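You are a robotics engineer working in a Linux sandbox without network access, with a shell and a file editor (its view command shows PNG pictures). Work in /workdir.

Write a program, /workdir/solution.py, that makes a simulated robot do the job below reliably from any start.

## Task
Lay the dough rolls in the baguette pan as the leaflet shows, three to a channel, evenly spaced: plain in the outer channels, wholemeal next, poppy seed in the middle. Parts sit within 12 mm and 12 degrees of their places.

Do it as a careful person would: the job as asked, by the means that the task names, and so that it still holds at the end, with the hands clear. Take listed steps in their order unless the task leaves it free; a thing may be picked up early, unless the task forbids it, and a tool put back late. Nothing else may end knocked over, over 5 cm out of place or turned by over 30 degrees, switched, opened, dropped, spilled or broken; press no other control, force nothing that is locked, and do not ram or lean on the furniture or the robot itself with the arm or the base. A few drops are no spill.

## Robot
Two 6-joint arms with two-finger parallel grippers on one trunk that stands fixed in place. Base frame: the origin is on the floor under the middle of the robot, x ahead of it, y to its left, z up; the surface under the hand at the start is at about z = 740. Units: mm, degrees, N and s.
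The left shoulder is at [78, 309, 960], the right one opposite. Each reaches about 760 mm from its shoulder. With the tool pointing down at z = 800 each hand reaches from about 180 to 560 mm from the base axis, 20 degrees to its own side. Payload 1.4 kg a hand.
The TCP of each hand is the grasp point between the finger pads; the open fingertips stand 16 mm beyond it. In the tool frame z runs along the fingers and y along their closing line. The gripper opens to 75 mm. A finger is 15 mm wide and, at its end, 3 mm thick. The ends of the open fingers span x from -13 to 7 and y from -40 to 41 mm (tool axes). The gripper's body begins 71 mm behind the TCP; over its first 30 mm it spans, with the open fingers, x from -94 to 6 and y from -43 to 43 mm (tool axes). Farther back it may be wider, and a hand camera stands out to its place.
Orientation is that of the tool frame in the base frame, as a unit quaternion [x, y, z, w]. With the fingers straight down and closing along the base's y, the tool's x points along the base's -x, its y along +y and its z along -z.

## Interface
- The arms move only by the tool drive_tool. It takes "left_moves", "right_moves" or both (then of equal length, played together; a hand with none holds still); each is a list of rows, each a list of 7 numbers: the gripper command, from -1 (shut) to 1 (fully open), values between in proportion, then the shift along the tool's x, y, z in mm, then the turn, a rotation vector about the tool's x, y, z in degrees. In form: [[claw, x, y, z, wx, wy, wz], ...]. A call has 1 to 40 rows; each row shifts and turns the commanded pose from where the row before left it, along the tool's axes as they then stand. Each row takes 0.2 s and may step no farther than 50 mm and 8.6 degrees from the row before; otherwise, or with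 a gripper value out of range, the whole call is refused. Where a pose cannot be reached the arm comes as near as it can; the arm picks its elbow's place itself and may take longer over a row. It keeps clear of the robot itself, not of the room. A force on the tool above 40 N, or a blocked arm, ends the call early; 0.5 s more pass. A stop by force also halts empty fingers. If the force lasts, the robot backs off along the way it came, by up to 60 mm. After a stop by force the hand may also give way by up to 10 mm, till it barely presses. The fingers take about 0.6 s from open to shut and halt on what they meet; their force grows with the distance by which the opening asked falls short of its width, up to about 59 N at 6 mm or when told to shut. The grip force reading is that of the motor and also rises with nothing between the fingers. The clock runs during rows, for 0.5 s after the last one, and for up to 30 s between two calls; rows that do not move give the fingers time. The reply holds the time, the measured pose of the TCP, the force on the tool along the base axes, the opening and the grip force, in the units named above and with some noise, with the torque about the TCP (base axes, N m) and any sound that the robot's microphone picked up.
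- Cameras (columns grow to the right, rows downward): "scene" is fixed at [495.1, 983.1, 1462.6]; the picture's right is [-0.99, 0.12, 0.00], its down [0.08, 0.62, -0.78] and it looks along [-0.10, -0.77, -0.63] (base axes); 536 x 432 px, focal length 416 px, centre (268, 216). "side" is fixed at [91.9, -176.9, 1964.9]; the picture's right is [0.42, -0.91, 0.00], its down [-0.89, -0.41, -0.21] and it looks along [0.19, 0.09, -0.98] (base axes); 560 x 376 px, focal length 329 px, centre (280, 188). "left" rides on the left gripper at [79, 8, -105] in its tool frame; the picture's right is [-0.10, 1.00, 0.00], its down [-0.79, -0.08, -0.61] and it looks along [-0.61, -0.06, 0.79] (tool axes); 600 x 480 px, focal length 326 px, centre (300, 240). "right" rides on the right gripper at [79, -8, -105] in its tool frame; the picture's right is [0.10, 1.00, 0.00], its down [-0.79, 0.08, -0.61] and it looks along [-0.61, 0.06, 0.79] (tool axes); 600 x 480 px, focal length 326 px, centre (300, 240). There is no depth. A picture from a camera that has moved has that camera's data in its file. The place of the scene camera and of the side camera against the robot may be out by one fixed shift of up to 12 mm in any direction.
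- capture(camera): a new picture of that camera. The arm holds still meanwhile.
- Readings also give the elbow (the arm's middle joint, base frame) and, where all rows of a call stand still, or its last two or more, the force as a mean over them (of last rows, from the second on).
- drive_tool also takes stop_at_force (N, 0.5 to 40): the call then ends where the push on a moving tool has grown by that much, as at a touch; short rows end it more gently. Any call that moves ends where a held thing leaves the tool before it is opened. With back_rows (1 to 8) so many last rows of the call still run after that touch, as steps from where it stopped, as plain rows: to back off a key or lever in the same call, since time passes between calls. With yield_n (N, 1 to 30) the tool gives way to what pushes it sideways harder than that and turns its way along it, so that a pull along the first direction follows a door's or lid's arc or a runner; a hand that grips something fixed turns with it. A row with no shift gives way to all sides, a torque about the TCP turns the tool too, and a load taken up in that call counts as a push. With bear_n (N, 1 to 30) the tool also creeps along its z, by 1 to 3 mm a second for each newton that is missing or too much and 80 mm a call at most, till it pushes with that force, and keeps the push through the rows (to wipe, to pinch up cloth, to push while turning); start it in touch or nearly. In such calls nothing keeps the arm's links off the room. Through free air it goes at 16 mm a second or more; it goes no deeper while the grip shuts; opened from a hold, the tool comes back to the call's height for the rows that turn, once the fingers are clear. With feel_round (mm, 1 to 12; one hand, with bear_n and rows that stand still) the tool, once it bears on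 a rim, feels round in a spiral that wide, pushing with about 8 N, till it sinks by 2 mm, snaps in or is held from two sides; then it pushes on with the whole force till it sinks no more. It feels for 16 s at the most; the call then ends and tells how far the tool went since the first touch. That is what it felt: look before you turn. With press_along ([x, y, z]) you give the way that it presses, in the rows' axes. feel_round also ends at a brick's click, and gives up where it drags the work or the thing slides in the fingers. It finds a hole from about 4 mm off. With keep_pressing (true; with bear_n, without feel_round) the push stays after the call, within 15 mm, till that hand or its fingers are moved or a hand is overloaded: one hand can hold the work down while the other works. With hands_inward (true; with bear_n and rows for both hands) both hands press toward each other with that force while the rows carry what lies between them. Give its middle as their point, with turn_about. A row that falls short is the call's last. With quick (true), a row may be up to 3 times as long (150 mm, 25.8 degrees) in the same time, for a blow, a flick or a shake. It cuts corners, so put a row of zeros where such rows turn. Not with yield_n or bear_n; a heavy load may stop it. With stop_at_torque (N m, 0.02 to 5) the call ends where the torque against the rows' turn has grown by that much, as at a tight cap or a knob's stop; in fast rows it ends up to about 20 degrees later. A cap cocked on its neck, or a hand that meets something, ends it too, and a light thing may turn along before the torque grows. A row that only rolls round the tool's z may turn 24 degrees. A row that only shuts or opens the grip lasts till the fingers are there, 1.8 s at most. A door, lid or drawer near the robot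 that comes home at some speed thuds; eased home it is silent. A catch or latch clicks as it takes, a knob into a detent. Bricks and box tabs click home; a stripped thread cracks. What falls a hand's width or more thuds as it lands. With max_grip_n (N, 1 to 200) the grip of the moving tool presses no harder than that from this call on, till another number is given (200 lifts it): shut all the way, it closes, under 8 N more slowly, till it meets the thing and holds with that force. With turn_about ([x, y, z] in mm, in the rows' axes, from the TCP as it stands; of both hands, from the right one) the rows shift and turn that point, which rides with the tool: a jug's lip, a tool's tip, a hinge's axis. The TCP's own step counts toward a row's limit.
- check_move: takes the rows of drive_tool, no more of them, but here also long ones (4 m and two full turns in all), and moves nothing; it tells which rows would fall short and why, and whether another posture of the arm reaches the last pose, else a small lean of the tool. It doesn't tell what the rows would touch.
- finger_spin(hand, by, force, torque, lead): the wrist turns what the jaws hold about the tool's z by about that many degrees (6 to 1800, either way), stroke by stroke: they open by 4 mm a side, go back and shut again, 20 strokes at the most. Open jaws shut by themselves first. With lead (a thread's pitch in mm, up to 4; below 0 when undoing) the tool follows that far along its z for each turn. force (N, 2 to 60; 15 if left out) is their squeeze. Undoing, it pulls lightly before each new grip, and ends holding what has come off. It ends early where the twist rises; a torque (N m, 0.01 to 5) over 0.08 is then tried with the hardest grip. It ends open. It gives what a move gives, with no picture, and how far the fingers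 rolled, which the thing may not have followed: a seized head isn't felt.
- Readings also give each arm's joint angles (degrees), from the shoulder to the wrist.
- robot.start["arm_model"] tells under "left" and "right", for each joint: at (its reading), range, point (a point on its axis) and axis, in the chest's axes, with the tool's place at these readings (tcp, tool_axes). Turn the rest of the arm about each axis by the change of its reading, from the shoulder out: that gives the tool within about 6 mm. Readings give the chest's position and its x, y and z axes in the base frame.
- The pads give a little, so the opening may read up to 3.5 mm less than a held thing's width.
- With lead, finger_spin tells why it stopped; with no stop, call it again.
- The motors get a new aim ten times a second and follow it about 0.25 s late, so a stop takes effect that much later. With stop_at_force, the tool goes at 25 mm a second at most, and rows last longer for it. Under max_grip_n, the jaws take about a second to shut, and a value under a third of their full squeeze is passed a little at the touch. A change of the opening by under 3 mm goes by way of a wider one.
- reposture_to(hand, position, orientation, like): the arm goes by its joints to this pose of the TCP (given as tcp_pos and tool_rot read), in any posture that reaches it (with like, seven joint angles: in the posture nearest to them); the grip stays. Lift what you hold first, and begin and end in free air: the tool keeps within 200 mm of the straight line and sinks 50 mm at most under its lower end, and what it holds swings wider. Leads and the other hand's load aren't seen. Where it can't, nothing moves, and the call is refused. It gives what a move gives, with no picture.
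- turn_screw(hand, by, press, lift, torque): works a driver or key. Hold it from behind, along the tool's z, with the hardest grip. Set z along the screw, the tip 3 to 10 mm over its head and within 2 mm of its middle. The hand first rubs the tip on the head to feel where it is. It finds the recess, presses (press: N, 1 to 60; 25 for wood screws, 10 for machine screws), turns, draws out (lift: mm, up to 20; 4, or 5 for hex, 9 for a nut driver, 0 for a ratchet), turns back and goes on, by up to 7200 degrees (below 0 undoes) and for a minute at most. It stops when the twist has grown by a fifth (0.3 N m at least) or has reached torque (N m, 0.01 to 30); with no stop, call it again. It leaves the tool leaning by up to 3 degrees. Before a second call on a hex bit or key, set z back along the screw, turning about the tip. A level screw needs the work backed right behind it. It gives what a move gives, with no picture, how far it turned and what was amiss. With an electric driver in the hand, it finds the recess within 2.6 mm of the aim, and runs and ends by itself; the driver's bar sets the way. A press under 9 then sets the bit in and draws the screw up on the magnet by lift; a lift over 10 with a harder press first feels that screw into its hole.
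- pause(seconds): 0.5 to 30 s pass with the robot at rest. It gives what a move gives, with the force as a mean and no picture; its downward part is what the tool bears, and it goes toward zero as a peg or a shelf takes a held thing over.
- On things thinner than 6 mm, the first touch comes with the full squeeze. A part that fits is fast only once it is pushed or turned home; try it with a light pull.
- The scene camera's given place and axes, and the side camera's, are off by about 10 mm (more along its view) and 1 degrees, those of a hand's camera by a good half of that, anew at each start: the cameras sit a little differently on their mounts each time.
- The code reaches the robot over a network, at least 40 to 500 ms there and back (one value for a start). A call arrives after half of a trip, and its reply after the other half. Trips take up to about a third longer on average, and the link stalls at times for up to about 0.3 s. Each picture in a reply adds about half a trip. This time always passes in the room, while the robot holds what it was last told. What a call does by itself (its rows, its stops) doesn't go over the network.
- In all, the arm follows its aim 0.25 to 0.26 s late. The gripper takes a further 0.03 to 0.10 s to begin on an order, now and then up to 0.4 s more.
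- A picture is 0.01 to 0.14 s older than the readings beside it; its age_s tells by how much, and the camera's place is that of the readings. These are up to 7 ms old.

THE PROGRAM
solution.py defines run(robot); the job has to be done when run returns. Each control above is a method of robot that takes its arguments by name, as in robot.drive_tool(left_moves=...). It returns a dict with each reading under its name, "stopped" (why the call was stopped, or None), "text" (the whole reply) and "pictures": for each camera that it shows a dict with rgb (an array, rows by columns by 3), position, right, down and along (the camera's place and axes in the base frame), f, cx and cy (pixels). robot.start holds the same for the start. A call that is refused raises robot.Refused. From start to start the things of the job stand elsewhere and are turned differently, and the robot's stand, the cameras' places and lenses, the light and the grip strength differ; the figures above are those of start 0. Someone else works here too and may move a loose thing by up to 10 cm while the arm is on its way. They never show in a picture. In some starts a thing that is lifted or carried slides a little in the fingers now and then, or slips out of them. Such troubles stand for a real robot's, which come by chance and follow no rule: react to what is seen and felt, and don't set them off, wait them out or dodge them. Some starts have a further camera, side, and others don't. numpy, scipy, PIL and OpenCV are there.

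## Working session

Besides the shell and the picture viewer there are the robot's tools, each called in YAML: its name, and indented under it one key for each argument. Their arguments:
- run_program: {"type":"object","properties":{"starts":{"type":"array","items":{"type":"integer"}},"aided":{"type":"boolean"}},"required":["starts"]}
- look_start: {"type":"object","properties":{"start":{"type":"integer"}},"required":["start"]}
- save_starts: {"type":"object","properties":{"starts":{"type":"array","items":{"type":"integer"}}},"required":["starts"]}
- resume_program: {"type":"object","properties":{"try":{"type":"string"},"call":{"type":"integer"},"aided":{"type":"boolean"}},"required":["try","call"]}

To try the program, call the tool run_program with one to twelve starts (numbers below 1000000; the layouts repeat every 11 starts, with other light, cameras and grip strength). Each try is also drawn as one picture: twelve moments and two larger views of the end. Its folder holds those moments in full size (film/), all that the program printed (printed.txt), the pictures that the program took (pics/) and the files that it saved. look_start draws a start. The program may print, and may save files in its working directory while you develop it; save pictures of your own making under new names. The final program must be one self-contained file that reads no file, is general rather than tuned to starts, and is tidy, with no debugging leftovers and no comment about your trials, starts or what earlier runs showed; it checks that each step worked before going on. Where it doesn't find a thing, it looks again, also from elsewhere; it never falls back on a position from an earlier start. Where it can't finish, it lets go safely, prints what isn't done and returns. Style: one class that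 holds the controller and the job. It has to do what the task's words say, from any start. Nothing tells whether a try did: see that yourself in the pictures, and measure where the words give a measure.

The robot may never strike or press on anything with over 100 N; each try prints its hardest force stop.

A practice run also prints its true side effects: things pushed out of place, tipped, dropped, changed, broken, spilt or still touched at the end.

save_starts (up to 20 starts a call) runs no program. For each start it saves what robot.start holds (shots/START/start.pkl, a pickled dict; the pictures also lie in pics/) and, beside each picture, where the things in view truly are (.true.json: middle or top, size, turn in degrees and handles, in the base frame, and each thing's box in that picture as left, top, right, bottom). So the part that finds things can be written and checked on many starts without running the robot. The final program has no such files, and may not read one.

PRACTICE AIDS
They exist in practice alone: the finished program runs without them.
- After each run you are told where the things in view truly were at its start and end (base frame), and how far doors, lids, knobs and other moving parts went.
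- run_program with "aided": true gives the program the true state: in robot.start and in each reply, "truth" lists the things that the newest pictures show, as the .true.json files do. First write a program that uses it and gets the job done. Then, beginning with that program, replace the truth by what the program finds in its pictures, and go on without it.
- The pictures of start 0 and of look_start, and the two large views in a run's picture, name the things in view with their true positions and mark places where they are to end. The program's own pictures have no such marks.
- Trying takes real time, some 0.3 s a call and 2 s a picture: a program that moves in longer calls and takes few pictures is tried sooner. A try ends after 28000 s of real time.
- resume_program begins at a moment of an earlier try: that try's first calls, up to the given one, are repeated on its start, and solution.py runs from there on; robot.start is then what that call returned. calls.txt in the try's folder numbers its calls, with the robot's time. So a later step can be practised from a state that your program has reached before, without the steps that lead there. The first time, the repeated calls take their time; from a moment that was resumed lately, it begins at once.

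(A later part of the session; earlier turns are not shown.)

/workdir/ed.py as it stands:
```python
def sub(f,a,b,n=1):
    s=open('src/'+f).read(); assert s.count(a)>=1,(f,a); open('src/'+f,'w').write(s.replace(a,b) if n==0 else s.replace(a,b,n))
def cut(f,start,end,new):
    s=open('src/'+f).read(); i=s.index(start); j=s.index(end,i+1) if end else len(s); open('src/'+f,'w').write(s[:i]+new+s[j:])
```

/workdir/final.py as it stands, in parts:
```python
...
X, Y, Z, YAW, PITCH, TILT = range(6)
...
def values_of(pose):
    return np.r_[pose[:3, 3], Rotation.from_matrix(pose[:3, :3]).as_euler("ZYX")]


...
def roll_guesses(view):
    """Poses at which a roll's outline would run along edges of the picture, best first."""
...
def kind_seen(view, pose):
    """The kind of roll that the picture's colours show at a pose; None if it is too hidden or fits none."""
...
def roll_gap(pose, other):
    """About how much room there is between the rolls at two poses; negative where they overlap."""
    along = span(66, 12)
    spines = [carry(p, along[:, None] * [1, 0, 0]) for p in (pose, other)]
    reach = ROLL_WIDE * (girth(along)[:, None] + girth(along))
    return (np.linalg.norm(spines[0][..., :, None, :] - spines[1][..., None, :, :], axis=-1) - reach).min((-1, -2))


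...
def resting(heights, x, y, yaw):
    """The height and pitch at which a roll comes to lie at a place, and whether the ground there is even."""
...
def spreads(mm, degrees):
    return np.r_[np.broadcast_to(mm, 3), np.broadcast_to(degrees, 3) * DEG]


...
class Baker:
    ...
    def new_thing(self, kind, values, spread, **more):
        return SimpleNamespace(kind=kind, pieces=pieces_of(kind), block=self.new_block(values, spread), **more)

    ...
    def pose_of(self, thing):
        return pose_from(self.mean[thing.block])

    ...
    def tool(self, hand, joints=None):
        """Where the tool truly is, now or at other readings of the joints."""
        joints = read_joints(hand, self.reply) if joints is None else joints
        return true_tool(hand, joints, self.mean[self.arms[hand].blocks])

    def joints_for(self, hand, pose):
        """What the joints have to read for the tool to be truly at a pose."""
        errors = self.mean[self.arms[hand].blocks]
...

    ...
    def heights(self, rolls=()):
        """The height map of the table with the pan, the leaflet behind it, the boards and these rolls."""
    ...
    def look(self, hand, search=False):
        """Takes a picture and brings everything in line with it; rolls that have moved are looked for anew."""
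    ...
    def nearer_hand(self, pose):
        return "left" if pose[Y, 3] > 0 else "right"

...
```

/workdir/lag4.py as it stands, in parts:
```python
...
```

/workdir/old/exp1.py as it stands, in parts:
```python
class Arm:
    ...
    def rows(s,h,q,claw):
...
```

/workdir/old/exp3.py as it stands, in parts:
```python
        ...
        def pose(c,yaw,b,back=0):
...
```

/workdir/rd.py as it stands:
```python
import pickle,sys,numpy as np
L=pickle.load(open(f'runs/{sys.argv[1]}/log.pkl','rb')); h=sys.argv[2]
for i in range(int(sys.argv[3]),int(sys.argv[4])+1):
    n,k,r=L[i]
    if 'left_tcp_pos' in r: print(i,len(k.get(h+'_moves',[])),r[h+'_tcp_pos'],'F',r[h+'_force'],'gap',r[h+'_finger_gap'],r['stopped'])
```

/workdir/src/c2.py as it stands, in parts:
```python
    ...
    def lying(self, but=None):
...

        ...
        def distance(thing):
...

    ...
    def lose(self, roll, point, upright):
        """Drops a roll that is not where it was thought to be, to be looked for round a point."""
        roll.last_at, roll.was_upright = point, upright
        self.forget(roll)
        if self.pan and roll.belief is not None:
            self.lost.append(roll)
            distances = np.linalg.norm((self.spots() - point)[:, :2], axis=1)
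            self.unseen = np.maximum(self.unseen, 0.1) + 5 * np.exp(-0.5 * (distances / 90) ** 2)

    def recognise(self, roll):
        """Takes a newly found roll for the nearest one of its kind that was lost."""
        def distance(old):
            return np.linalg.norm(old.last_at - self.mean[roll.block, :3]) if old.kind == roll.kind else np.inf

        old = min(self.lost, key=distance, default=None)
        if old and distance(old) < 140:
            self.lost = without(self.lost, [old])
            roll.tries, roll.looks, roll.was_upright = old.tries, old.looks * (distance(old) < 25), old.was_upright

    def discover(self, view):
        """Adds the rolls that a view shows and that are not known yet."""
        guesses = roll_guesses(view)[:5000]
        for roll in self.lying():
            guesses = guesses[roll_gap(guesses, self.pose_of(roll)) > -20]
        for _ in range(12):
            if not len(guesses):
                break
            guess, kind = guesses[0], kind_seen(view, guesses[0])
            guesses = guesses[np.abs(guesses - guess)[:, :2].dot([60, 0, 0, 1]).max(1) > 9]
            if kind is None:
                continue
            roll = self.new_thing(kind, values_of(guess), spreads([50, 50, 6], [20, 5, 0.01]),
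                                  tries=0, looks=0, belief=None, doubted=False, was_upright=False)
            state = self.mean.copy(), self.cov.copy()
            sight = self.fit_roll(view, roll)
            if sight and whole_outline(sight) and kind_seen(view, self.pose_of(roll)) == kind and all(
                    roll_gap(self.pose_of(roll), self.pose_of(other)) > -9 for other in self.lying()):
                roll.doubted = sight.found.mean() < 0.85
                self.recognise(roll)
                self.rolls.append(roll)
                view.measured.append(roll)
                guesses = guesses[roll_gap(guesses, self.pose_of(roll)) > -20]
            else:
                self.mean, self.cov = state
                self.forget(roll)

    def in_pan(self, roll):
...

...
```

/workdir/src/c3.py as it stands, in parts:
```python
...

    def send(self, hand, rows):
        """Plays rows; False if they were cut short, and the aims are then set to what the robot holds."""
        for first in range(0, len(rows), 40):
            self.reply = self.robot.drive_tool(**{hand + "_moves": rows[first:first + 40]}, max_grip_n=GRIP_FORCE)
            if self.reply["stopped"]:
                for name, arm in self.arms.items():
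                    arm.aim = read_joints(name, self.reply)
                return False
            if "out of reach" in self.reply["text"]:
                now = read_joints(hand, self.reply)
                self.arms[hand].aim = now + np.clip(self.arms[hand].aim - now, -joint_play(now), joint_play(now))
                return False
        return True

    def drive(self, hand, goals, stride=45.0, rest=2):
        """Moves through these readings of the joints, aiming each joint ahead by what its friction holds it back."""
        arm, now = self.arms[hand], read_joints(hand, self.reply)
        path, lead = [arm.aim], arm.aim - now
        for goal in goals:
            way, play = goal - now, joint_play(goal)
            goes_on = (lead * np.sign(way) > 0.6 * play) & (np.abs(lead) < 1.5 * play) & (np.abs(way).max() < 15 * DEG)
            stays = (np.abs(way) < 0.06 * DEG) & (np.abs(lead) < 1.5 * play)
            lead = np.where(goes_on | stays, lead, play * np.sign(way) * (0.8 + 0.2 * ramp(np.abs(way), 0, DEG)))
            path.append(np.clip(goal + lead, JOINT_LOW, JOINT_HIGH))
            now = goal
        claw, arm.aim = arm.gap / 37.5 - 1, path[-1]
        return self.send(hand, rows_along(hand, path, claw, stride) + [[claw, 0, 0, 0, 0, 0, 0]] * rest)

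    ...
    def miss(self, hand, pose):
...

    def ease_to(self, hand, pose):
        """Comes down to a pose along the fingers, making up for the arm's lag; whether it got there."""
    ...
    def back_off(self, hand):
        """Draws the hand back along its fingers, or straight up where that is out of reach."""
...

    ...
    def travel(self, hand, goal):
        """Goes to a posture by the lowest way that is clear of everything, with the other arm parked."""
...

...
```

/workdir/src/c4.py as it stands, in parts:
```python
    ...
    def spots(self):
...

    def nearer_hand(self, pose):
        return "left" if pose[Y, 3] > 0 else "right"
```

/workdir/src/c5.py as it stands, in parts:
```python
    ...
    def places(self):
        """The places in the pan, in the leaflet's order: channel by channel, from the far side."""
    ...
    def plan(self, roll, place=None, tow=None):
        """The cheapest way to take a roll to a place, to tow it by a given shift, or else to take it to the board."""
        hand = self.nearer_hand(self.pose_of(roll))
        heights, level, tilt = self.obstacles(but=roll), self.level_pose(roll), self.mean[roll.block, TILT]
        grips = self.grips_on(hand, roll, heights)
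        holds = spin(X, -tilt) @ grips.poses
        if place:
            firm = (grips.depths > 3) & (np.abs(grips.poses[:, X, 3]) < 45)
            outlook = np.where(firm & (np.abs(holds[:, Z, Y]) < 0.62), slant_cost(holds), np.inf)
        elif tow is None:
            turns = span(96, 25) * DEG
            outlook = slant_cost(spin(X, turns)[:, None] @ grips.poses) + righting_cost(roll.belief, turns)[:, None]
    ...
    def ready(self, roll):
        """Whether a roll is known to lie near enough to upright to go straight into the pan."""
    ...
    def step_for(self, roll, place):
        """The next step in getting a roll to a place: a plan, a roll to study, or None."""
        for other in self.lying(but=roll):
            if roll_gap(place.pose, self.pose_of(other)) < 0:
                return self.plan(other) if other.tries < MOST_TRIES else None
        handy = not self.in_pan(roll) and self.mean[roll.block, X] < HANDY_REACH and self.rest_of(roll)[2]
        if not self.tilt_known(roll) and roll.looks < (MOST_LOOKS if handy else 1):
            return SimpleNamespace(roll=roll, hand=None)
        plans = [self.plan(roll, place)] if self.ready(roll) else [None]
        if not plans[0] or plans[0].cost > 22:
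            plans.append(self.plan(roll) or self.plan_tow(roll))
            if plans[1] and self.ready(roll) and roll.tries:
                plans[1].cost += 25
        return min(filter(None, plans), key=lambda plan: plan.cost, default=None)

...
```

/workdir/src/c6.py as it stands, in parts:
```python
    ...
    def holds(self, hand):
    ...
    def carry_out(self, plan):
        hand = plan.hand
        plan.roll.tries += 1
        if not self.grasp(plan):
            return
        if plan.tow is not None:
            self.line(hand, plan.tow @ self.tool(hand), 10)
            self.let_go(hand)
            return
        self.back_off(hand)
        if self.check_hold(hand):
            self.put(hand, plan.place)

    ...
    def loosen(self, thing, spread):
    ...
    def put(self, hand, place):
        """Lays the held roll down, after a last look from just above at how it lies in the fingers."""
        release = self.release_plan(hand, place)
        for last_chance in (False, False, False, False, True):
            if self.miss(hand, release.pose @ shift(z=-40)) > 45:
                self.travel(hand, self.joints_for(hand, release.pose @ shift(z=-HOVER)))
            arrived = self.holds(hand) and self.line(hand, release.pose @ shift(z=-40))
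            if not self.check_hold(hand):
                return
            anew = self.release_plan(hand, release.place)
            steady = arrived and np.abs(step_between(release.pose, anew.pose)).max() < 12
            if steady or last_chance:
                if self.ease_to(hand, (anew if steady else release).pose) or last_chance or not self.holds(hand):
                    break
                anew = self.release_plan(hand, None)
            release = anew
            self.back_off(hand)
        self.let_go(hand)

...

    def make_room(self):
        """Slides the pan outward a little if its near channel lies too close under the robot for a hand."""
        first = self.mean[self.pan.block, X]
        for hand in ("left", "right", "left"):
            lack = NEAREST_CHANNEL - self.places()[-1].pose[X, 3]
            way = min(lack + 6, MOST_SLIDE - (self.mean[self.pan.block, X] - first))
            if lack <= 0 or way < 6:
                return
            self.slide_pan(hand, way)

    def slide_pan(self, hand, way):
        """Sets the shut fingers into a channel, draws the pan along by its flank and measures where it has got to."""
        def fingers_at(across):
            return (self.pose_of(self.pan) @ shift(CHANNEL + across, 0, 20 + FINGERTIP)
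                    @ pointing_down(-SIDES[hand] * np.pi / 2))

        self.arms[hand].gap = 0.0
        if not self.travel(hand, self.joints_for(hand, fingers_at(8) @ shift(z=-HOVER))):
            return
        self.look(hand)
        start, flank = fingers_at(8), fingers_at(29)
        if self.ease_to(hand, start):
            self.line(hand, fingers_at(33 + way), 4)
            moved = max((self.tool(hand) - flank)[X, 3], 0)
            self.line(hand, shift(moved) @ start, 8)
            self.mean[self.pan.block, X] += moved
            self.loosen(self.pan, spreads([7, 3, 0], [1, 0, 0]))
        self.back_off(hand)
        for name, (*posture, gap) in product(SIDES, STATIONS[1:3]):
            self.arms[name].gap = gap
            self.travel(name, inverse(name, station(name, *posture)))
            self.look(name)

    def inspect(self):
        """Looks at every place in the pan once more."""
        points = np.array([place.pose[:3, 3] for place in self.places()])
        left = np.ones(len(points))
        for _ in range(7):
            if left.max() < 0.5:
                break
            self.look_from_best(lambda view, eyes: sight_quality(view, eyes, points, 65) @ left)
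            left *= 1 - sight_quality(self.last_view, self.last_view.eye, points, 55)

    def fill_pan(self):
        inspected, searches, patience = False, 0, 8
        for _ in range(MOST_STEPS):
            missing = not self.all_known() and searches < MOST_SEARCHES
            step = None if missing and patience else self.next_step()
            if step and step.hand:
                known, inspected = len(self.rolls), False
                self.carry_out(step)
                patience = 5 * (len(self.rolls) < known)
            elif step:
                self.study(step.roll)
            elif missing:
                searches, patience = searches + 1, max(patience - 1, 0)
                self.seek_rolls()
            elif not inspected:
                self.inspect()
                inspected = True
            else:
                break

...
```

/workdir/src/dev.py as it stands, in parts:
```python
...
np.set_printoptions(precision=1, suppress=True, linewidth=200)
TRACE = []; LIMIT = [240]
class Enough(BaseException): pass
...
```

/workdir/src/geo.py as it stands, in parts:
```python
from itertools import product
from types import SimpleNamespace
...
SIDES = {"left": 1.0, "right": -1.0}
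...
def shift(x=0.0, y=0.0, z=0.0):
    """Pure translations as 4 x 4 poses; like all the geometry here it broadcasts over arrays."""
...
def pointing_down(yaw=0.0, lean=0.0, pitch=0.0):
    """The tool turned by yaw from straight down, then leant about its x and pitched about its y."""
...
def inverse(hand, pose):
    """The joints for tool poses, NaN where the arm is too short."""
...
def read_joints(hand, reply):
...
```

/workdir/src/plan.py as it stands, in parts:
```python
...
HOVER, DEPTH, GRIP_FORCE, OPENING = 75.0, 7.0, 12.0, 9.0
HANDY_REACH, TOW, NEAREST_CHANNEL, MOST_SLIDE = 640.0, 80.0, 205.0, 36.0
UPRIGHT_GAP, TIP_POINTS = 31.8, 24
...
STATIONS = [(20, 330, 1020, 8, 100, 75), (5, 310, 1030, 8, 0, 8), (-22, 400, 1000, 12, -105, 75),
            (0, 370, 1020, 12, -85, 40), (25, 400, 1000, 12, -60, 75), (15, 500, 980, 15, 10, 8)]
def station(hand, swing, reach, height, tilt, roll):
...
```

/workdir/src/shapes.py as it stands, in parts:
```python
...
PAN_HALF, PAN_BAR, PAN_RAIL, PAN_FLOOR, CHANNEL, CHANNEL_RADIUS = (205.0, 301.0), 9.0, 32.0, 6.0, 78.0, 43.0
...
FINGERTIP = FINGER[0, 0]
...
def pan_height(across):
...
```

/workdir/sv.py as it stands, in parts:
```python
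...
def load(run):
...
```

```bash
cd /workdir; cat src/shapes.py; grep -n -A14 "slid" runs/021_start3/trace.txt | head -5; grep -n "ease\|slid" runs/021_start3/trace.txt | head -8
```

```text
# ---- The things, each in its own frame. A roll's x is its axis; the pan's x runs across its channels.

TABLE = 740.0
KINDS = ("plain", "wholemeal", "poppy")
RECIPE = ("plain", "wholemeal", "poppy", "wholemeal", "plain")
PLACES_ALONG = (190.0, -190.0, 0.0)
ROLL_HALF, ROLL_WIDE, ROLL_HIGH, ROLL_FLAT = 80.0, 17.95, 16.7, 13.3
PAN_HALF, PAN_BAR, PAN_RAIL, PAN_FLOOR, CHANNEL, CHANNEL_RADIUS = (205.0, 301.0), 9.0, 32.0, 6.0, 78.0, 43.0
BOARD_HALF, BOARD_TOP, BOARD_BESIDE_PAN = (237.5, 94.0), 12.0, (55.0, 440.0)
LEAFLET_FOOT, LEAFLET_HALF, LEAFLET_SLOPE, LEAFLET_TOP = 220.0, 235.0, 1.5, 320.0
PLATFORM = np.array([[-120.0, -430.0, 782.0], [153.0, 430.0, 893.0]])
GUARD_MARGIN = 14.0

# A finger, section by section: z in the tool frame, the two ends of its width along x, its thickness.
FINGER = np.array([[16, 3.5, -6.5, 1.2], [12, 7, -9, 2.2], [-2, 7, -21, 5], [-20, 6.5, -36, 10.2],
                   [-52, 6, -80, 24], [-71, 2, -94, 26]])
FINGERTIP = FINGER[0, 0]


def grid(*axes):
    return np.stack(np.meshgrid(*axes, indexing="ij"), -1).reshape(-1, len(axes)).astype(float)


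def span(half, count=13):
    return np.linspace(-half, half, count)


def girth(along):
    """A roll's thickness at a place along its axis, as a share of that at its middle."""
    return (1 - np.minimum(np.abs(along) / ROLL_HALF, 1) ** 2.6) ** 0.555


def roll_skin(along):
    """Rings of points round a roll: ellipses with a flat underside."""
    around, size = np.arange(48) * np.pi / 24, girth(along)[:, None]
    return np.stack(np.broadcast_arrays(along[:, None], ROLL_WIDE * size * np.cos(around),
                                        np.maximum(ROLL_HIGH * size * np.sin(around), -ROLL_FLAT)), -1)


def pan_height(across):
    off_middle = (across + CHANNEL / 2) % CHANNEL - CHANNEL / 2
    sheet = PAN_FLOOR + CHANNEL_RADIUS - np.sqrt(CHANNEL_RADIUS ** 2 - off_middle ** 2)
    return np.where(np.abs(across) > 2.5 * CHANNEL, PAN_RAIL, sheet)


def over_pan(points):
    return np.all(np.abs(points[..., :2]) < PAN_HALF, axis=-1)


def behind_pan(points, eye):
    """Which points the pan hides from an eye, all in the pan's frame."""
    rays = points[:, None] + (eye - points)[:, None] * np.geomspace(0.02, 0.95, 90)[:, None]
    return (over_pan(rays) & (rays[..., Z] < pan_height(rays[..., X]) + 1.5)).any(1)


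def pieces_of(kind):
    """Convex pieces, as clouds of points, that make up a thing's outline."""
    if kind in KINDS:
        return [roll_skin(ROLL_HALF * np.cos(np.linspace(0, np.pi, 41))).reshape(-1, 3)]
    if kind == "board":
        return [grid(span(BOARD_HALF[X]), span(BOARD_HALF[Y]), [0, BOARD_TOP])]
    width, length = PAN_HALF
    pieces = [grid(span(width), span(length), [0, PAN_BAR])]
    pieces += [grid([side * 2.5 * CHANNEL, side * width], span(length), [0, PAN_RAIL]) for side in (1, -1)]
    for ridge in np.arange(-1.5, 2) * CHANNEL:
        for flanks in ([-9, -1, 1, 9], [-23, -9, 9, 23]):
            corners = grid(ridge + np.array(flanks), span(length - 6))
            pieces.append(np.c_[corners, pan_height(corners[:, X])])
    return pieces


def finger_pieces(gap):
    pieces = []
    for side in (1, -1):
        rings = [np.array([[front, gap / 2, z], [front, gap / 2 + thick, z], [back, gap / 2, z],
                           [back, gap / 2 + min(thick, 2 + thick / 2), z]]) * [1, side, 1]
                 for z, front, back, thick in FINGER]
        pieces += [np.r_[a, b] for a, b in zip(rings, rings[1:])]
    return pieces


def gripper_body(gap):
    return grid(np.linspace(-94, 6, 6), span(max(46, gap / 2 + 27), 7), [-101, -57])
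8: 108.4 c45 p17 slid ('left', np.float64(35.55254722723055)) pan [330.2  46.5] y0.6 true [('five channel baguette pan', [330.0, 45.0, 757.0], -90.0)]
9: 108.4 c45 p17 slid ('right', np.float64(36.74962284978676)) pan [330.2  46.5] y0.6 true [('five channel baguette pan', [330.0, 45.0, 757.0], -90.0)]
10- 118.5 c48 p18   look l n14 [fi84 wh31 pa13] wh[665. 331. 752.] y14 p1 t0(0.40) |err[-0.9  5.2 -2.1] y0 T31
11- 126.5 c51 p18   ease True miss[ 1.7  0.9 -0. ] [418.2  48.2 776. ] lean0 pitch-0 F[-0.8  0.4 -1.1]
12- 140.2 c56 p19   look l n14 [fi83 wh100 pl97* pl100 po100 pa83 bo100] pl[331. 517. 766.] y92 p-0 t-0(0.99) |err[-3.4  2.5  0.3] y0 T1
3:  77.0 c33 p13   ease True miss[ 0.7 -0.8  0.8] [418.2  46.  776.9] lean0 pitch-0 F[-0.9  0.9 -2.4]
8: 108.4 c45 p17 slid ('left', np.float64(35.55254722723055)) pan [330.2  46.5] y0.6 true [('five channel baguette pan', [330.0, 45.0, 757.0], -90.0)]
9: 108.4 c45 p17 slid ('right', np.float64(36.74962284978676)) pan [330.2  46.5] y0.6 true [('five channel baguette pan', [330.0, 45.0, 757.0], -90.0)]
11: 126.5 c51 p18   ease True miss[ 1.7  0.9 -0. ] [418.2  48.2 776. ] lean0 pitch-0 F[-0.8  0.4 -1.1]
16: 157.4 c63 p22 slid ('left', np.float64(36.74962284978676)) pan [334.5  46.8] y0.7 true [('five channel baguette pan', [335.0, 45.0, 757.0], -90.0)]
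22: 179.3 c73 p25   ease True miss[ 0.8 -1.3 -0.3] [440.4 520.7 774.6] lean0 pitch-0 F[0.  0.6 2.4]
27: 194.9 c81 p27   ease True miss[ 0.5  1.6 -0.7] [484.6 241.8 770. ] lean-0 pitch-0 F[ 2.4 -0.1  0.7]
36: 221.2 c95 p31   ease True miss[2.3 0.1 0.9] [ 533.5 -459.1  775.7] lean-4 pitch-1 F[ 2.8 -0.3 -1.2]
```

```bash
cd /workdir; python3 rd.py 021_start3 left 33 37;  python3 rd.py 021_start3 left 51 55; python3 lag4.py 021_start3 left 33-35 51-53
```

```text
33 5 [423.3, 40.1, 781.2] F [-0.9, 0.9, -2.4] gap 0.0 None
34 21 [449.2, 39.4, 787.7] F [-11.3, 4.3, 3.3] gap 0.0 None
35 11 [446.4, 39.2, 790.9] F [7.1, -3.6, 2.6] gap 0.0 None
36 8 [441.4, 43.0, 863.4] F [-0.7, 1.1, -1.9] gap 0.0 None
37 15 [324.0, 323.0, 1024.3] F [2.4, -0.1, 1.3] gap 7.9 None
51 7 [423.8, 39.8, 780.0] F [-0.8, 0.4, -1.1] gap 0.0 None
52 21 [444.8, 42.0, 782.3] F [-13.2, 4.4, 3.4] gap 0.0 None
53 11 [421.4, 39.2, 778.2] F [5.9, -4.5, -2.4] gap 0.0 None
54 7 [424.1, 38.1, 856.4] F [-0.1, 0.8, -2.2] gap 0.0 None
55 15 [323.2, 323.8, 1023.4] F [2.9, 0.3, 1.8] gap 8.2 None
33 5 q [-40.6  52.7  74.   50.8  -1.4  51.8] lead [ 0.3 -1.5 -0.9  0.6  0.5 -1. ] play [1.5 1.  0.8] tcp [423.3  40.1 781.2] cmd- [ 5.2 -4.5 14.2] None
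34 21 q [-37.5  65.9  47.2  70.9   2.   54.9] lead [ 1.6  2.1 -0.8 -6.5 -2.9  2. ] play [1.6 1.  0.8] tcp [449.2  39.4 787.7] cmd- [ 33.9   2.7 -15.1] None
35 11 q [-39.7  52.4  72.6  48.8  -3.7  52.8] lead [-0.8 -0.6  1.1  1.9  1.7 -1.6] play [1.6 1.  0.8] tcp [446.4  39.2 790.9] cmd- [-18.3  -1.3  -1.5] None
51 7 q [-40.5  52.5  74.6  50.1  -1.4  51.5] lead [ 0.1 -1.5 -0.6 -0.9  0.6  0.4] play [1.5 1.  0.8] tcp [423.8  39.8 780. ] cmd- [ 8.6 -8.5 13.5] None
52 21 q [-37.5  65.9  48.7  70.4   2.   54.3] lead [ 1.4  2.  -2.  -6.  -2.8  2.3] play [1.6 1.  0.8] tcp [444.8  42.  782.3] cmd- [ 36.3  -0.4 -10.6] None
53 11 q [-40.8  53.3  73.7  51.   -1.4  51.2] lead [-0.2 -2.4  1.8 -1.5 -0.5 -0.7] play [1.5 1.  0.8] tcp [421.4  39.2 778.2] cmd- [ 1.9 -2.3 10.8] None
```

```bash
cd /workdir; cp -r src old/src6; cat > e1.py <<'E'
from ed import *
cut('c3.py','    def send(','    def drive(','''    def send(self, hand, rows):
        """Plays rows; False if they were cut short, and the aims are then set to what the robot holds."""
        for first in range(0, len(rows), 40):
            self.reply = self.robot.drive_tool(**{hand + "_moves": rows[first:first + 40]}, max_grip_n=GRIP_FORCE)
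            if self.reply["stopped"]:
                for name, arm in self.arms.items():
                    arm.aim = read_joints(name, self.reply)
                return False
            if "out of reach" in self.reply["text"]:
                self.stay(hand)
                return False
        return True

    def stay(self, hand):
        """Makes the arm's present pose its aim, which is not known after a row that fell short."""
        self.arms[hand].aim = read_joints(hand, self.reply)
        position, orientation, like = (list(self.reply[f"{hand}_{name}"])
                                       for name in ("tcp_pos", "tool_rot", "joint angles"))
        with suppress(self.robot.Refused):
            self.reply = self.robot.reposture_to(hand=hand, position=position, orientation=orientation, like=like)

''')
sub('geo.py','from itertools import product','from contextlib import suppress\nfrom itertools import product')
sub('plan.py','640.0, 80.0, 205.0, 36.0','640.0, 80.0, 200.0, 26.0')
cut('c6.py','    def make_room(','    def inspect(','''    def make_room(self):
        """Slides the pan outward a little if its near channel lies too close under the robot for a hand."""
        farthest = self.mean[self.pan.block, X] + MOST_SLIDE
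        for _ in range(3):
            way = min(NEAREST_CHANNEL - self.places()[-1].pose[X, 3], farthest - self.mean[self.pan.block, X])
            if way > 5:
                self.slide_pan(self.nearer_hand(self.pose_of(self.pan)), way)

    def slide_pan(self, hand, way):
        """Sets the shut fingers into a channel, pushes the pan along by its flank and measures where it has got to."""
        def fingers_at(across, height=20):
            return (self.pose_of(self.pan) @ shift(CHANNEL + across, 0, height + FINGERTIP)
                    @ pointing_down(-SIDES[hand] * np.pi / 2))

        self.arms[hand].gap = 0.0
        if not self.travel(hand, self.joints_for(hand, fingers_at(8) @ shift(z=-HOVER))):
            return
        self.look(hand)
        if self.ease_to(hand, fingers_at(8)):
            moved, beyond = 0.0, 15.0
            while moved < way - 3 and beyond < 90 and abs(self.reply[hand + "_force"][X]) < 25:
                beyond += max(way - moved, 8) * 0.8
                if not self.drive(hand, [self.joints_for(hand, fingers_at(30 + beyond, 12))], 4):
                    break
                tip = (np.linalg.inv(self.pose_of(self.pan)) @ self.tool(hand) @ shift(z=FINGERTIP))[:3, 3]
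                moved = tip[X] - CHANNEL - flank_at(tip[Z])
            self.mean[self.pan.block, X] += np.clip(moved, 0, way + 10)
            self.drive(hand, [self.joints_for(hand, fingers_at(12, 26))], 8)
            self.loosen(self.pan, spreads([7, 3, 0], [1, 0, 0]))
        self.back_off(hand)
        for name, (*posture, gap) in product(SIDES, STATIONS[1:3]):
            self.arms[name].gap = gap
            self.travel(name, inverse(name, station(name, *posture)))
            self.look(name)

''')
sub('shapes.py','def over_pan(','''def flank_at(height):
    """How far from a channel's middle its flank reaches this height."""
    across = np.arange(CHANNEL / 2)
    return np.interp(height, pan_height(across), across)


def over_pan(''')
# hand choice, staging limit
sub('c5.py','''        hand = self.nearer_hand(self.pose_of(roll))
        heights, level''','''        hand = self.nearer_hand(self.pose_of(roll) + (place.pose if place else 0))
        heights, level''')
sub('c5.py','''        if not plans[0] or plans[0].cost > 22:
''','''        if (not plans[0] or plans[0].cost > 22) and not (self.ready(roll) and roll.restings >= 2):
''')
sub('c2.py','tries=0, looks=0, belief=None','tries=0, restings=0, looks=0, belief=None')
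sub('c6.py','''        plan.roll.tries += 1
''','''        plan.roll.tries += 1
        plan.roll.restings += not plan.place and self.ready(plan.roll) and not self.in_pan(plan.roll)
''')
sub('c6.py','''            if self.miss(hand, release.pose @ shift(z=-40)) > 45:''','''            if self.holds(hand) and self.miss(hand, release.pose @ shift(z=-40)) > 45:''')
E
python3 e1.py; cat src/find.py | sed -n 1,200p
```

```text
# ---- Finding things anew.

def blur(image, sigma):
    return cv2.GaussianBlur(image, (0, 0), sigma)


def in_sight(view, points):
    """The pixels of points in the room, and which of them the hand does not hide."""
    seen = carry(np.linalg.inv(view.eye), points.reshape(-1, 3)).reshape(points.shape)
    pixels = project(view, seen)
    return pixels, (sample(view.hand_mask, pixels, outside=1) == 0) & (seen[..., Z] > 30)


def find_pan(views):
    """Where the grey pan on the warm-coloured table best matches a map of the views; None if nowhere."""
    step = 5.0
    xs, ys = np.arange(-100, 1000, step), np.arange(-800, 800, step)
    points = grid(xs, ys, [TABLE + 20]).reshape(len(xs), len(ys), 3)
    total, count = 0.0, 1e-3
    for view in views:
        pixels, visible = in_sight(view, points)
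        visible &= np.linalg.norm(points - view.eye[:3, 3], axis=-1) < 600
        warmth = warmth_of(sample(blur(view.rgb, 2), pixels))
        total, count = total + visible * np.clip((warmth - 0.1) / 0.06, -1, 1), count + visible
    warm = (total / count).astype(np.float32)
    cells = grid(span(400, 161), span(400, 161), [0])
    best = []
    for yaw in np.arange(-24, 25, 3) * DEG:
        x, y, _ = carry(spin(Z, -yaw), cells).T
        on_pan = (np.abs(x) < PAN_HALF[X]) & (np.abs(y) < PAN_HALF[Y])
        around = (np.abs(x - 40) < PAN_HALF[X] + 40) & (np.abs(y) > LEAFLET_HALF) & (np.abs(y) < PAN_HALF[Y] + 60)
        pattern = np.where(on_pan, np.where(np.abs(y) > LEAFLET_HALF, -1.0, -0.2), around)
        match = cv2.filter2D(warm, -1, pattern.reshape(161, 161).astype(np.float32), borderType=cv2.BORDER_CONSTANT)
        i, j = np.unravel_index(match.argmax(), match.shape)
        best.append((match[i, j] / np.abs(pattern).sum(), xs[i], ys[j], yaw))
    merit, x, y, yaw = max(best)
    return shift(x, y, TABLE) @ spin(Z, yaw) if merit > 0.35 else None


def edge_field(view):
    """For each pixel, the direction of the edge there as a doubled angle, as long as that edge is distinct."""
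    light = np.log(view.rgb.mean(-1) + 20)
    speckle = np.sqrt(blur((light - blur(light, 2)) ** 2, 2))
    logs = np.log(blur(cv2.medianBlur(view.rgb, 5), 1) + 20)
    layers = np.dstack([logs.mean(-1), 2.5 * (logs[..., 0] - logs[..., 2]), logs @ np.float32([4, -8, 4]), 2 * speckle])
    down, right = np.gradient(layers, axis=(0, 1))
    field = np.dstack([(down ** 2 - right ** 2).sum(-1), -2 * (right * down).sum(-1)])
    return blur(field, 1.5) / (blur((right ** 2 + down ** 2).sum(-1), 1.5)[..., None] + 0.025 ** 2)


def roll_guesses(view):
    """Poses at which a roll's outline would run along edges of the picture, best first."""
    places = grid(np.arange(120, 900, 6), np.arange(-750, 750, 6), [TABLE + 21])
    rays = places - view.eye[:3, 3]
    ranges = np.linalg.norm(rays, axis=1)
    places = places[in_sight(view, places[:, None])[1][:, 0] & (ranges < 480) & (-rays[:, Z] > 0.5 * ranges)]
    if not len(places):
        return np.zeros((0, 4, 4))
    field, middles = edge_field(view), carry(np.linalg.inv(view.eye), places).astype(np.float32)
    along = np.array([-80, -75, -66, -54, -38, -14, 14, 38, 54, 66, 75, 80])
    rim = np.c_[np.r_[along, along[-2::-1]], 17.3 * np.r_[girth(along), -girth(along[-2::-1])]].astype(np.float32)
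    guesses = []
    for yaw in np.arange(0, 180, 6) * DEG:
        axis = (np.array([np.cos(yaw), np.sin(yaw), 0]) @ view.eye[:3, :3]).astype(np.float32)
        across = np.cross(axis, middles)
        across /= np.linalg.norm(across, axis=1, keepdims=True)
        corners = project(view, middles[:, None] + rim[:, :1] * axis + rim[:, 1:] * across[:, None])
        pixels, (right, down) = (corners[:, 1:] + corners[:, :-1]) / 2, np.moveaxis(np.diff(corners, axis=1), -1, 0)
        visible = sample(view.hand_mask, pixels, outside=1) == 0
        edges = sample(field, pixels)
        fit = (edges[..., 0] * (right ** 2 - down ** 2) + edges[..., 1] * 2 * right * down) / (right ** 2 + down ** 2)
        merit = (fit * visible).sum(1) / (visible.sum(1) + 3) * (visible.mean(1) > 0.7)
        guesses.append(np.c_[merit, places, np.full(len(places), yaw)][merit > 0.25])
    guesses = np.concatenate(guesses)
    _, x, y, z, yaw = guesses[np.argsort(-guesses[:, 0])].T
    return shift(x, y, z) @ spin(Z, yaw)


def kind_seen(view, pose):
    """The kind of roll that the picture's colours show at a pose; None if it is too hidden or fits none."""
    pixels, visible = in_sight(view, carry(pose, grid(span(52, 53), span(6, 7), [0])).reshape(53, 7, 3))
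    rings = sample(view.rgb, pixels)[visible.all(1)]
    if len(rings) < 15:
        return None
    light, colour = rings.mean(-1), np.median(rings, axis=(0, 1))
    speckle = np.median(np.abs(light[3:] - light[:-3])) / (light.mean() + 10)
    brown = warmth_of(colour) + 0.7 * redness_of(colour)
    return "poppy" if speckle > 0.08 else "wholemeal" if brown > 0.075 else "plain"


def roll_gap(pose, other):
    """About how much room there is between the rolls at two poses; negative where they overlap."""
    along = span(66, 12)
    spines = [carry(p, along[:, None] * [1, 0, 0]) for p in (pose, other)]
    reach = ROLL_WIDE * (girth(along)[:, None] + girth(along))
    return (np.linalg.norm(spines[0][..., :, None, :] - spines[1][..., None, :, :], axis=-1) - reach).min((-1, -2))


def without(things, others):
    return [thing for thing in things if not any(thing is other for other in others)]


def whole_outline(sight):
    """Whether a roll's outline was found all round; a plain one has to fit well, as the pan's ridges look alike."""
    if sight.thing.kind == "plain" and (sight.found.mean() < 0.88 or np.abs(sight.misses).mean() > 240 / sight.range):
        return False
    ends = [sight.found[sight.points[:, X] * side > 45] for side in (1, -1)]
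    return sight.found.mean() > 0.72 and all(end.sum() >= max(3, 0.55 * len(end)) for end in ends)


def sight_quality(view, eyes, points, radius, steep=(0.4, 0.85)):
    """How good a sight, from 0 to 1, a camera like this view's has from these poses of a ball round each point."""
    seen = carry(np.linalg.inv(eyes), points).reshape(-1, len(points), 3)
    ranges, above = (values.reshape(-1, len(points)) for values in (
        np.linalg.norm(seen, axis=-1), eyes[..., None, Z, 3] - points[:, Z]))
    clear = (sample(view.free, project(view, seen)) * ranges / view.focal > radius) & (seen[..., Z] > 60)
    quality = clear * ramp(ranges, 500, 300) * ramp(above / ranges, *steep)
    return quality.reshape(eyes.shape[:-2] + (len(points),))


def tilt_evidence(view, sight, tilt):
    """The log-likelihood of each of TILTS, from how wide a roll looks and where its flat side shows."""
    own = sight.effects[:, 6 * sight.thing.block:][:, :5]
    normals = own[:, :3] @ pose_from([0, 0, 0, *tilt])[:3, :3]
    rings = roll_skin(sight.points[:, X])[..., 1:]
    turned = np.einsum("ni,tij->tnj", normals[:, 1:], spin(X, np.r_[tilt[2], TILTS] - tilt[2])[:, 1:3, 1:3])
    reach = np.einsum("tnj,nkj->tnk", turned, rings).max(-1)
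    spread = max(2.5, 2.0 * np.linalg.norm(normals, axis=1).mean())
    scores = edge_scores(view, sight.thing.kind, sight.pixels, sight.normals, int(2 * spread) + 4)
    misses, strengths = nearest_edges(scores, spread)
    noise = TILT_NOISE[sight.thing.kind]
    slack = np.c_[own * spreads(1.2, [0.5, 1.0, 0])[:5], np.full(len(own), 0.5 * noise)] / noise
    misses, trust = (misses - reach[1:] + reach[0]) / noise, np.clip(strengths - 0.3, 0, 1) * 0.4
    left = misses / 4
    for _ in range(5):
        weighted = slack * (trust / (1 + left ** 2 / 2))[..., None]
        errors = np.linalg.solve(np.eye(6) + slack.T @ weighted, np.einsum("tni,tn->ti", weighted, misses)[..., None])
        left = misses - errors[..., 0] @ slack.T
    evidence = -(trust * np.log1p(left ** 2 / 2)).sum(1) - (errors ** 2).sum((1, 2)) / 2
    return np.logaddexp(evidence - evidence.max(), -6.0)


def tilt_prior(middle, spread, doubt):
    """A log-belief over TILTS: near the given tilt but for some doubt."""
    near = np.exp(-0.5 * (wrapped(TILTS - middle) / spread) ** 2)
    return np.log((1 - doubt) * near / near.sum() + doubt * ANY_TILT / ANY_TILT.sum())


def wrapped(angle, period=2 * np.pi):
    return (angle + period / 2) % period - period / 2


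TILTS = np.arange(-180, 180, 4) * DEG
# How likely a roll is to stay lying at a tilt: small ones right themselves, and it rolls off its round back.
ANY_TILT = np.interp(np.abs(TILTS) / DEG, [12, 28, 148, 164], [0.1, 1, 1, 0.03])
# Where a roll may lie, in the pan's frame.
SPOTS = grid(np.arange(-190, 400, 30), span(555, 38), [20])
SPOTS = SPOTS[(SPOTS[:, X] < LEAFLET_FOOT) | (np.abs(SPOTS[:, Y]) > LEAFLET_HALF)]
TILT_NOISE = {"plain": 0.4, "wholemeal": 0.35, "poppy": 0.9}


# ---- A height map of what stands on the table.

MAP_CORNER, MAP_STEP, MAP_SHAPE = np.array([60.0, -800.0]), 1.5, (620, 1066)


def height_at(heights, points):
    cells = np.clip(np.round((points[..., :2] - MAP_CORNER) / MAP_STEP).astype(int), 0, np.array(MAP_SHAPE) - 1)
    return heights[cells[..., X], cells[..., Y]]


def stamp(heights, pose, half, profile):
    """Raises the map to profile(x, y), given in the frame of a thing at this pose, within its half sizes."""
    corners = (carry(pose, grid(span(half[X], 2), span(half[Y], 2), [0]))[:, :2] - MAP_CORNER) / MAP_STEP
    low, high = (np.clip(ends.astype(int), 0, MAP_SHAPE) for ends in (corners.min(0), corners.max(0) + 2))
    patch = heights[low[X]:high[X], low[Y]:high[Y]]
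    cells = grid(np.arange(low[X], high[X]), np.arange(low[Y], high[Y])) * MAP_STEP + MAP_CORNER
    x, y = np.linalg.solve(pose[:2, :2], (cells - pose[:2, 3]).T)
    tops = np.where((np.abs(x) < half[X]) & (np.abs(y) < half[Y]), pose[Z, 3] + pose[Z, X] * x + profile(x, y), 0)
    np.maximum(patch, tops.reshape(patch.shape), out=patch)


def roll_top(x, y):
    square = (ROLL_WIDE * girth(x)) ** 2 - y ** 2
    return np.where(square > 0, np.sqrt(np.abs(square)), -np.inf)


def resting(heights, x, y, yaw):
    """The height and pitch at which a roll comes to lie at a place, and whether the ground there is even."""
    along, slopes = span(76, 39), span(0.3, 61)
    ground = height_at(heights, carry(shift(x, y) @ spin(Z, yaw), grid(along, [-6, 0, 6], [0]))).reshape(-1, 3)
    floor = (ground - [1, 0, 1]).max(1) + np.minimum(ROLL_HIGH * girth(along), ROLL_FLAT)
    middles = (floor - slopes[:, None] * along).max(1)
    best = (middles + np.abs(slopes)).argmin()
    return middles[best], -np.arctan(slopes[best]), np.ptp(ground[5:-5]) < 2
```

```bash
cd /workdir; cat d3.py; cat d2.py; cat off.py; cat replay.py | head -40
```

```text
"""d3.py RUN x y calls.. : why a roll is (not) discovered"""
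exec(open('sv.py').read().split("def one(")[0])
run='runs/'+sys.argv[1]; P=np.array([*map(float,sys.argv[2:4])]); B,V,T=load(run); B.map_table(V); L=pickle.load(open(run+'/log.pkl','rb')); F=files(run); B.unseen=np.ones(len(SPOTS)); ims=[]
f=B.fit_roll
def fit(view,roll):
    m0=B.mean[roll.block].copy(); s=f(view,roll)
    if np.linalg.norm(m0[:2]-P)<45 and s:
        print('   ',roll.kind[:2],m0[[0,1,3]]*[1,1,1/DEG],'->',B.mean[roll.block]*[1,1,1,1/DEG,1/DEG,1/DEG],f'{s.found.mean():.2f} {np.abs(s.misses).mean():.2f} r{s.range:.0f}',whole_outline(s),kind_seen(view,B.pose_of(roll)))
        if not hasattr(view,'drawn'):
            view.drawn=1; x,y=s.pixels[:,2].mean(0).astype(int)*2; ims.append(np.pad(draw(view,[s],2),((200,200),(200,200),(0,0)))[y:y+400,x:x+400])
    return s
B.fit_roll=fit
for c in map(int,sys.argv[4:]):
    for r in B.rolls:
        if np.linalg.norm(B.mean[r.block,:2]-P)<45: B.forget(r)
    h=L[c][1]['camera']; B.reply=[l[2] for l in L[:c] if 'left_tcp_pos' in l[2]][-1]
    B.snap=lambda hand:B.view_from(h,dict(L[c][2]['pictures'][h],rgb=cv2.imread(F[c])[...,::-1].copy()))
    print(c); v=B.look(h,True)
if ims: mosaic(ims,cols=4,scale=.7)
"""d2.py RUN calls.. : discover on captures with the present code, state from the survey"""
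exec(open('sv.py').read().split("def one(")[0])
run='runs/'+sys.argv[1]; B,V,T=load(run); B.map_table(V); L=pickle.load(open(run+'/log.pkl','rb')); F=files(run); B.unseen=np.ones(len(SPOTS))
for c in map(int,sys.argv[2:]):
    h=L[c][1]['camera']; B.reply=[l[2] for l in L[:c] if 'left_tcp_pos' in l[2]][-1]
    B.snap=lambda hand:B.view_from(h,dict(L[c][2]['pictures'][h],rgb=cv2.imread(F[c])[...,::-1].copy()))
    old=list(B.rolls); t0=time.time(); v=B.look(h,True)
    print(c,len(B.rolls),f'{time.time()-t0:.1f}s',[(r.kind,B.mean[r.block]*[1,1,1,1/DEG,1/DEG,1/DEG],r.doubted) for r in B.rolls if not any(r is o for o in old) or B.mean[r.block,0]>700])
import pickle,sys,time,glob,os
os.environ['OMP_NUM_THREADS']=os.environ['OPENBLAS_NUM_THREADS']='1'
exec(''.join(open(f'src/{f}.py').read() for f in open('src/order').read().split()))
from mos import mosaic
np.set_printoptions(precision=1,suppress=True,linewidth=190)
def shots(run):
    L=pickle.load(open(run+'/log.pkl','rb')); B=Baker(SimpleNamespace(start=L[0][2])); out=[]; note=None
    for n,k,r in L:
        if 'left_tcp_pos' in r: B.reply=r
        if n=='note': note=k
        if n=='capture' and k['camera'] in SIDES:
            v=B.view_from(k['camera'],r['pictures'][k['camera']]); v.note=note; v.reply=B.reply; out.append(v)
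    return B,out
def draw(v,sights,K=1):
    im=np.clip((v.rgb[...,::-1]/255)**.75*270,0,255).astype(np.uint8); im=cv2.resize(im,None,fx=K,fy=K).copy()
    for s in sights:
        for p,ok in zip(s.pixels[:,2],s.found): cv2.circle(im,tuple(np.round((p+.5)*K-.5).astype(int).tolist()),1,(0,255,0) if ok else (0,0,255),-1)
    return im
def kind_of(t): return [k for k in KINDS if k in t['name']][0]
def axis_of(t):
    return np.array(t['centre'],float)-[0,0,1.7*np.cos(t['tilt']*DEG)]
def show(B,v,K=1):
    S=B.sight(v,[v.fingers,*B.things()])
    for s in S:
        m,st=nearest_edges(edge_scores(v,s.thing.kind,s.pixels,s.normals,7),1.5); s.found=(np.abs(m)<1.5)&(st>.45)
    return draw(v,S,K)
import os,pickle,sys
os.environ['OMP_NUM_THREADS']=os.environ['OPENBLAS_NUM_THREADS']='1'
import cv2
def files(run):
    import glob
    L=pickle.load(open(run+'/log.pkl','rb')); F=sorted((f for f in glob.glob(run+'/pics/*.png') if '/000_' not in f),key=lambda f:int(f.split('/')[-1].split('_')[0]))
    return dict(zip([i for i,l in enumerate(L) if l[0]=='capture'],F))
class Done(BaseException): pass
class Replay:
    replay=True
    class Refused(Exception): pass
    def __init__(s,run,upto=None):
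        s.L=pickle.load(open(run+'/log.pkl','rb')); s.start=s.L[0][2]; s.i=0; s.files=files(run); s.upto=upto or len(s.L)-1
    def __getattr__(s,name):
        def call(**kw):
            if s.i>=s.upto: raise Done()
            s.i+=1; n,k,r=s.L[s.i]
            if n!=name: print('diverged at',s.i); raise Done()
            if 'refused' in r: raise s.Refused(r['refused'])
            for c,p in r.get('pictures',{}).items(): p['rgb']=cv2.imread(s.files[s.i])[...,::-1].copy()
            return r
        return call
def replay(run,upto=None,code=None):
    """Replays a run up to a call with its own code; returns the namespace."""
    G={}; src=open(code or run+'/solution.py').read()
    exec(compile(src,'sol','exec'),G); G['Baker'].run=lambda B:(B.survey() and (B.make_room(),B.fill_pan()))
    try: G['run'](Replay(run,upto))
    except Done: pass
    return G
```

```bash
cd /workdir; cat > e1.py <<'E'
from ed import *
cut('c2.py','        guesses = roll_guesses(view)[:5000]','            state = self.mean.copy()','''        guesses, heights = roll_guesses(view)[:5000], self.pan and self.heights()
        for roll in self.lying():
            guesses = guesses[roll_gap(guesses, self.pose_of(roll)) > -20]
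        for _ in range(12):
            if not len(guesses):
                break
            guess, kind = guesses[0], kind_seen(view, guesses[0])
            guesses = guesses[np.abs(guesses - guess)[:, :2].dot([60, 0, 0, 1]).max(1) > 9]
            if kind is None:
                continue
            values = values_of(guess)
            if self.pan:
                z, values[PITCH], _ = resting(heights, *values[[X, Y, YAW]])
                ray = view.eye[:3, 3] - values[:3]
                values[:3] += ray * (z - values[Z]) / ray[Z]
            roll = self.new_thing(kind, values, spreads([50, 50, 6], [20, 5, 0.01]),
                                  tries=0, restings=0, looks=0, belief=None, doubted=False, was_upright=False)
''')
sub('c2.py','''old.looks * (distance(old) < 25), old.was_upright''','''old.looks * (distance(old) < 25), old.was_upright
            roll.restings = old.restings''')
E
python3 e1.py; python3 d3.py 021_start1 726 -346 34 48 32; python3 - <<'E'
import pickle
L=pickle.load(open('/workdir/runs/021_start1/log.pkl','rb'))
print([t for t in L[0][2]['truth'] if abs(t['centre'][0]-726)<5])
E
```

```text
34
    wh [ 717.3 -347.9   12. ] -> [ 723.3 -347.   765.7    8.9   13.2   -0. ] 1.00 0.21 r339 True wholemeal
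48
    wh [ 737.9 -342.     6. ] -> [ 733.1 -345.4  761.     6.     6.2    0. ] 0.65 0.72 r359 False wholemeal
    wh [ 711.6 -355.1    6. ] -> [ 721.1 -347.7  765.1    6.3    0.5   -0. ] 0.62 1.53 r349 False wholemeal
    wh [ 737.6 -348.2    0. ] -> [ 731.1 -345.7  761.8    6.8    9.     0. ] 0.73 0.73 r358 False wholemeal
    wh [ 724.7 -348.6    0. ] -> [ 724.4 -347.3  764.5    8.7   12.6    0. ] 0.86 0.53 r352 False wholemeal
    wh [ 688.  -349.2    6. ] -> [ 697.1 -350.7  764.4    9.6   -0.5   -0. ] 0.48 1.50 r340 False wholemeal
    wh [ 711.6 -349.2    0. ] -> [ 727.8 -347.3  765.8    5.8    0.2   -0. ] 0.68 1.31 r353 False wholemeal
32
    wh [ 718.3 -348.2    6. ] -> [ 725.3 -347.   765.3    8.3   13.3   -0. ] 0.87 0.45 r402 True wholemeal
[{'name': 'wholemeal dough roll', 'centre': [726.0, -346.0, 766.0], 'size': [160.0, 34.0, 30.0], 'yaw': 9.0, 'tilt': 13, 'foot_top_z': [732.0, 799.0]}]
```

```bash
cd /workdir; cat > e1.py <<'E'
from ed import *
sub('c6.py','''                if self.ease_to(hand, (anew if steady else release).pose) or last_chance or not self.holds(hand):
                    break
''','''                gap = self.reply[hand + "_finger_gap"]
                down = self.ease_to(hand, (anew if steady else release).pose)
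                if down or last_chance or self.reply[hand + "_finger_gap"] < gap - 3:
                    break
                self.suspect(release.pose[:3, 3])
''')
sub('c2.py','''            distances = np.linalg.norm((self.spots() - point)[:, :2], axis=1)
            self.unseen = np.maximum(self.unseen, 0.1) + 5 * np.exp(-0.5 * (distances / 90) ** 2)
''','''            self.suspect(point)

    def suspect(self, point):
        """Notes that a missing roll may well lie near a point."""
        distances = np.linalg.norm((self.spots() - point)[:, :2], axis=1)
        self.unseen = np.maximum(self.unseen, 0.1) + 5 * np.exp(-0.5 * (distances / 90) ** 2)
''')
sub('c6.py','''                known, inspected = len(self.rolls), False
                self.carry_out(step)
                patience = 5 * (len(self.rolls) < known)
''','''                unseen, inspected = self.unseen.sum(), False
                self.carry_out(step)
                patience = 5 * (self.unseen.sum() > unseen)
''')
sub('c4.py','''    def nearer_hand(self, pose):
        return "left" if pose[Y, 3] > 0 else "right"''','''    def nearer_hand(self, *poses):
        return "left" if sum(pose[Y, 3] for pose in poses) > 0 else "right"''')
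sub('c5.py','self.nearer_hand(self.pose_of(roll) + (place.pose if place else 0))','self.nearer_hand(self.pose_of(roll), *([place.pose] if place else []))')
E
python3 e1.py; sed -i 's/LIMIT = \[240\]/LIMIT = [200]/' src/dev.py; ./build.sh
```

```text
(no output)
```

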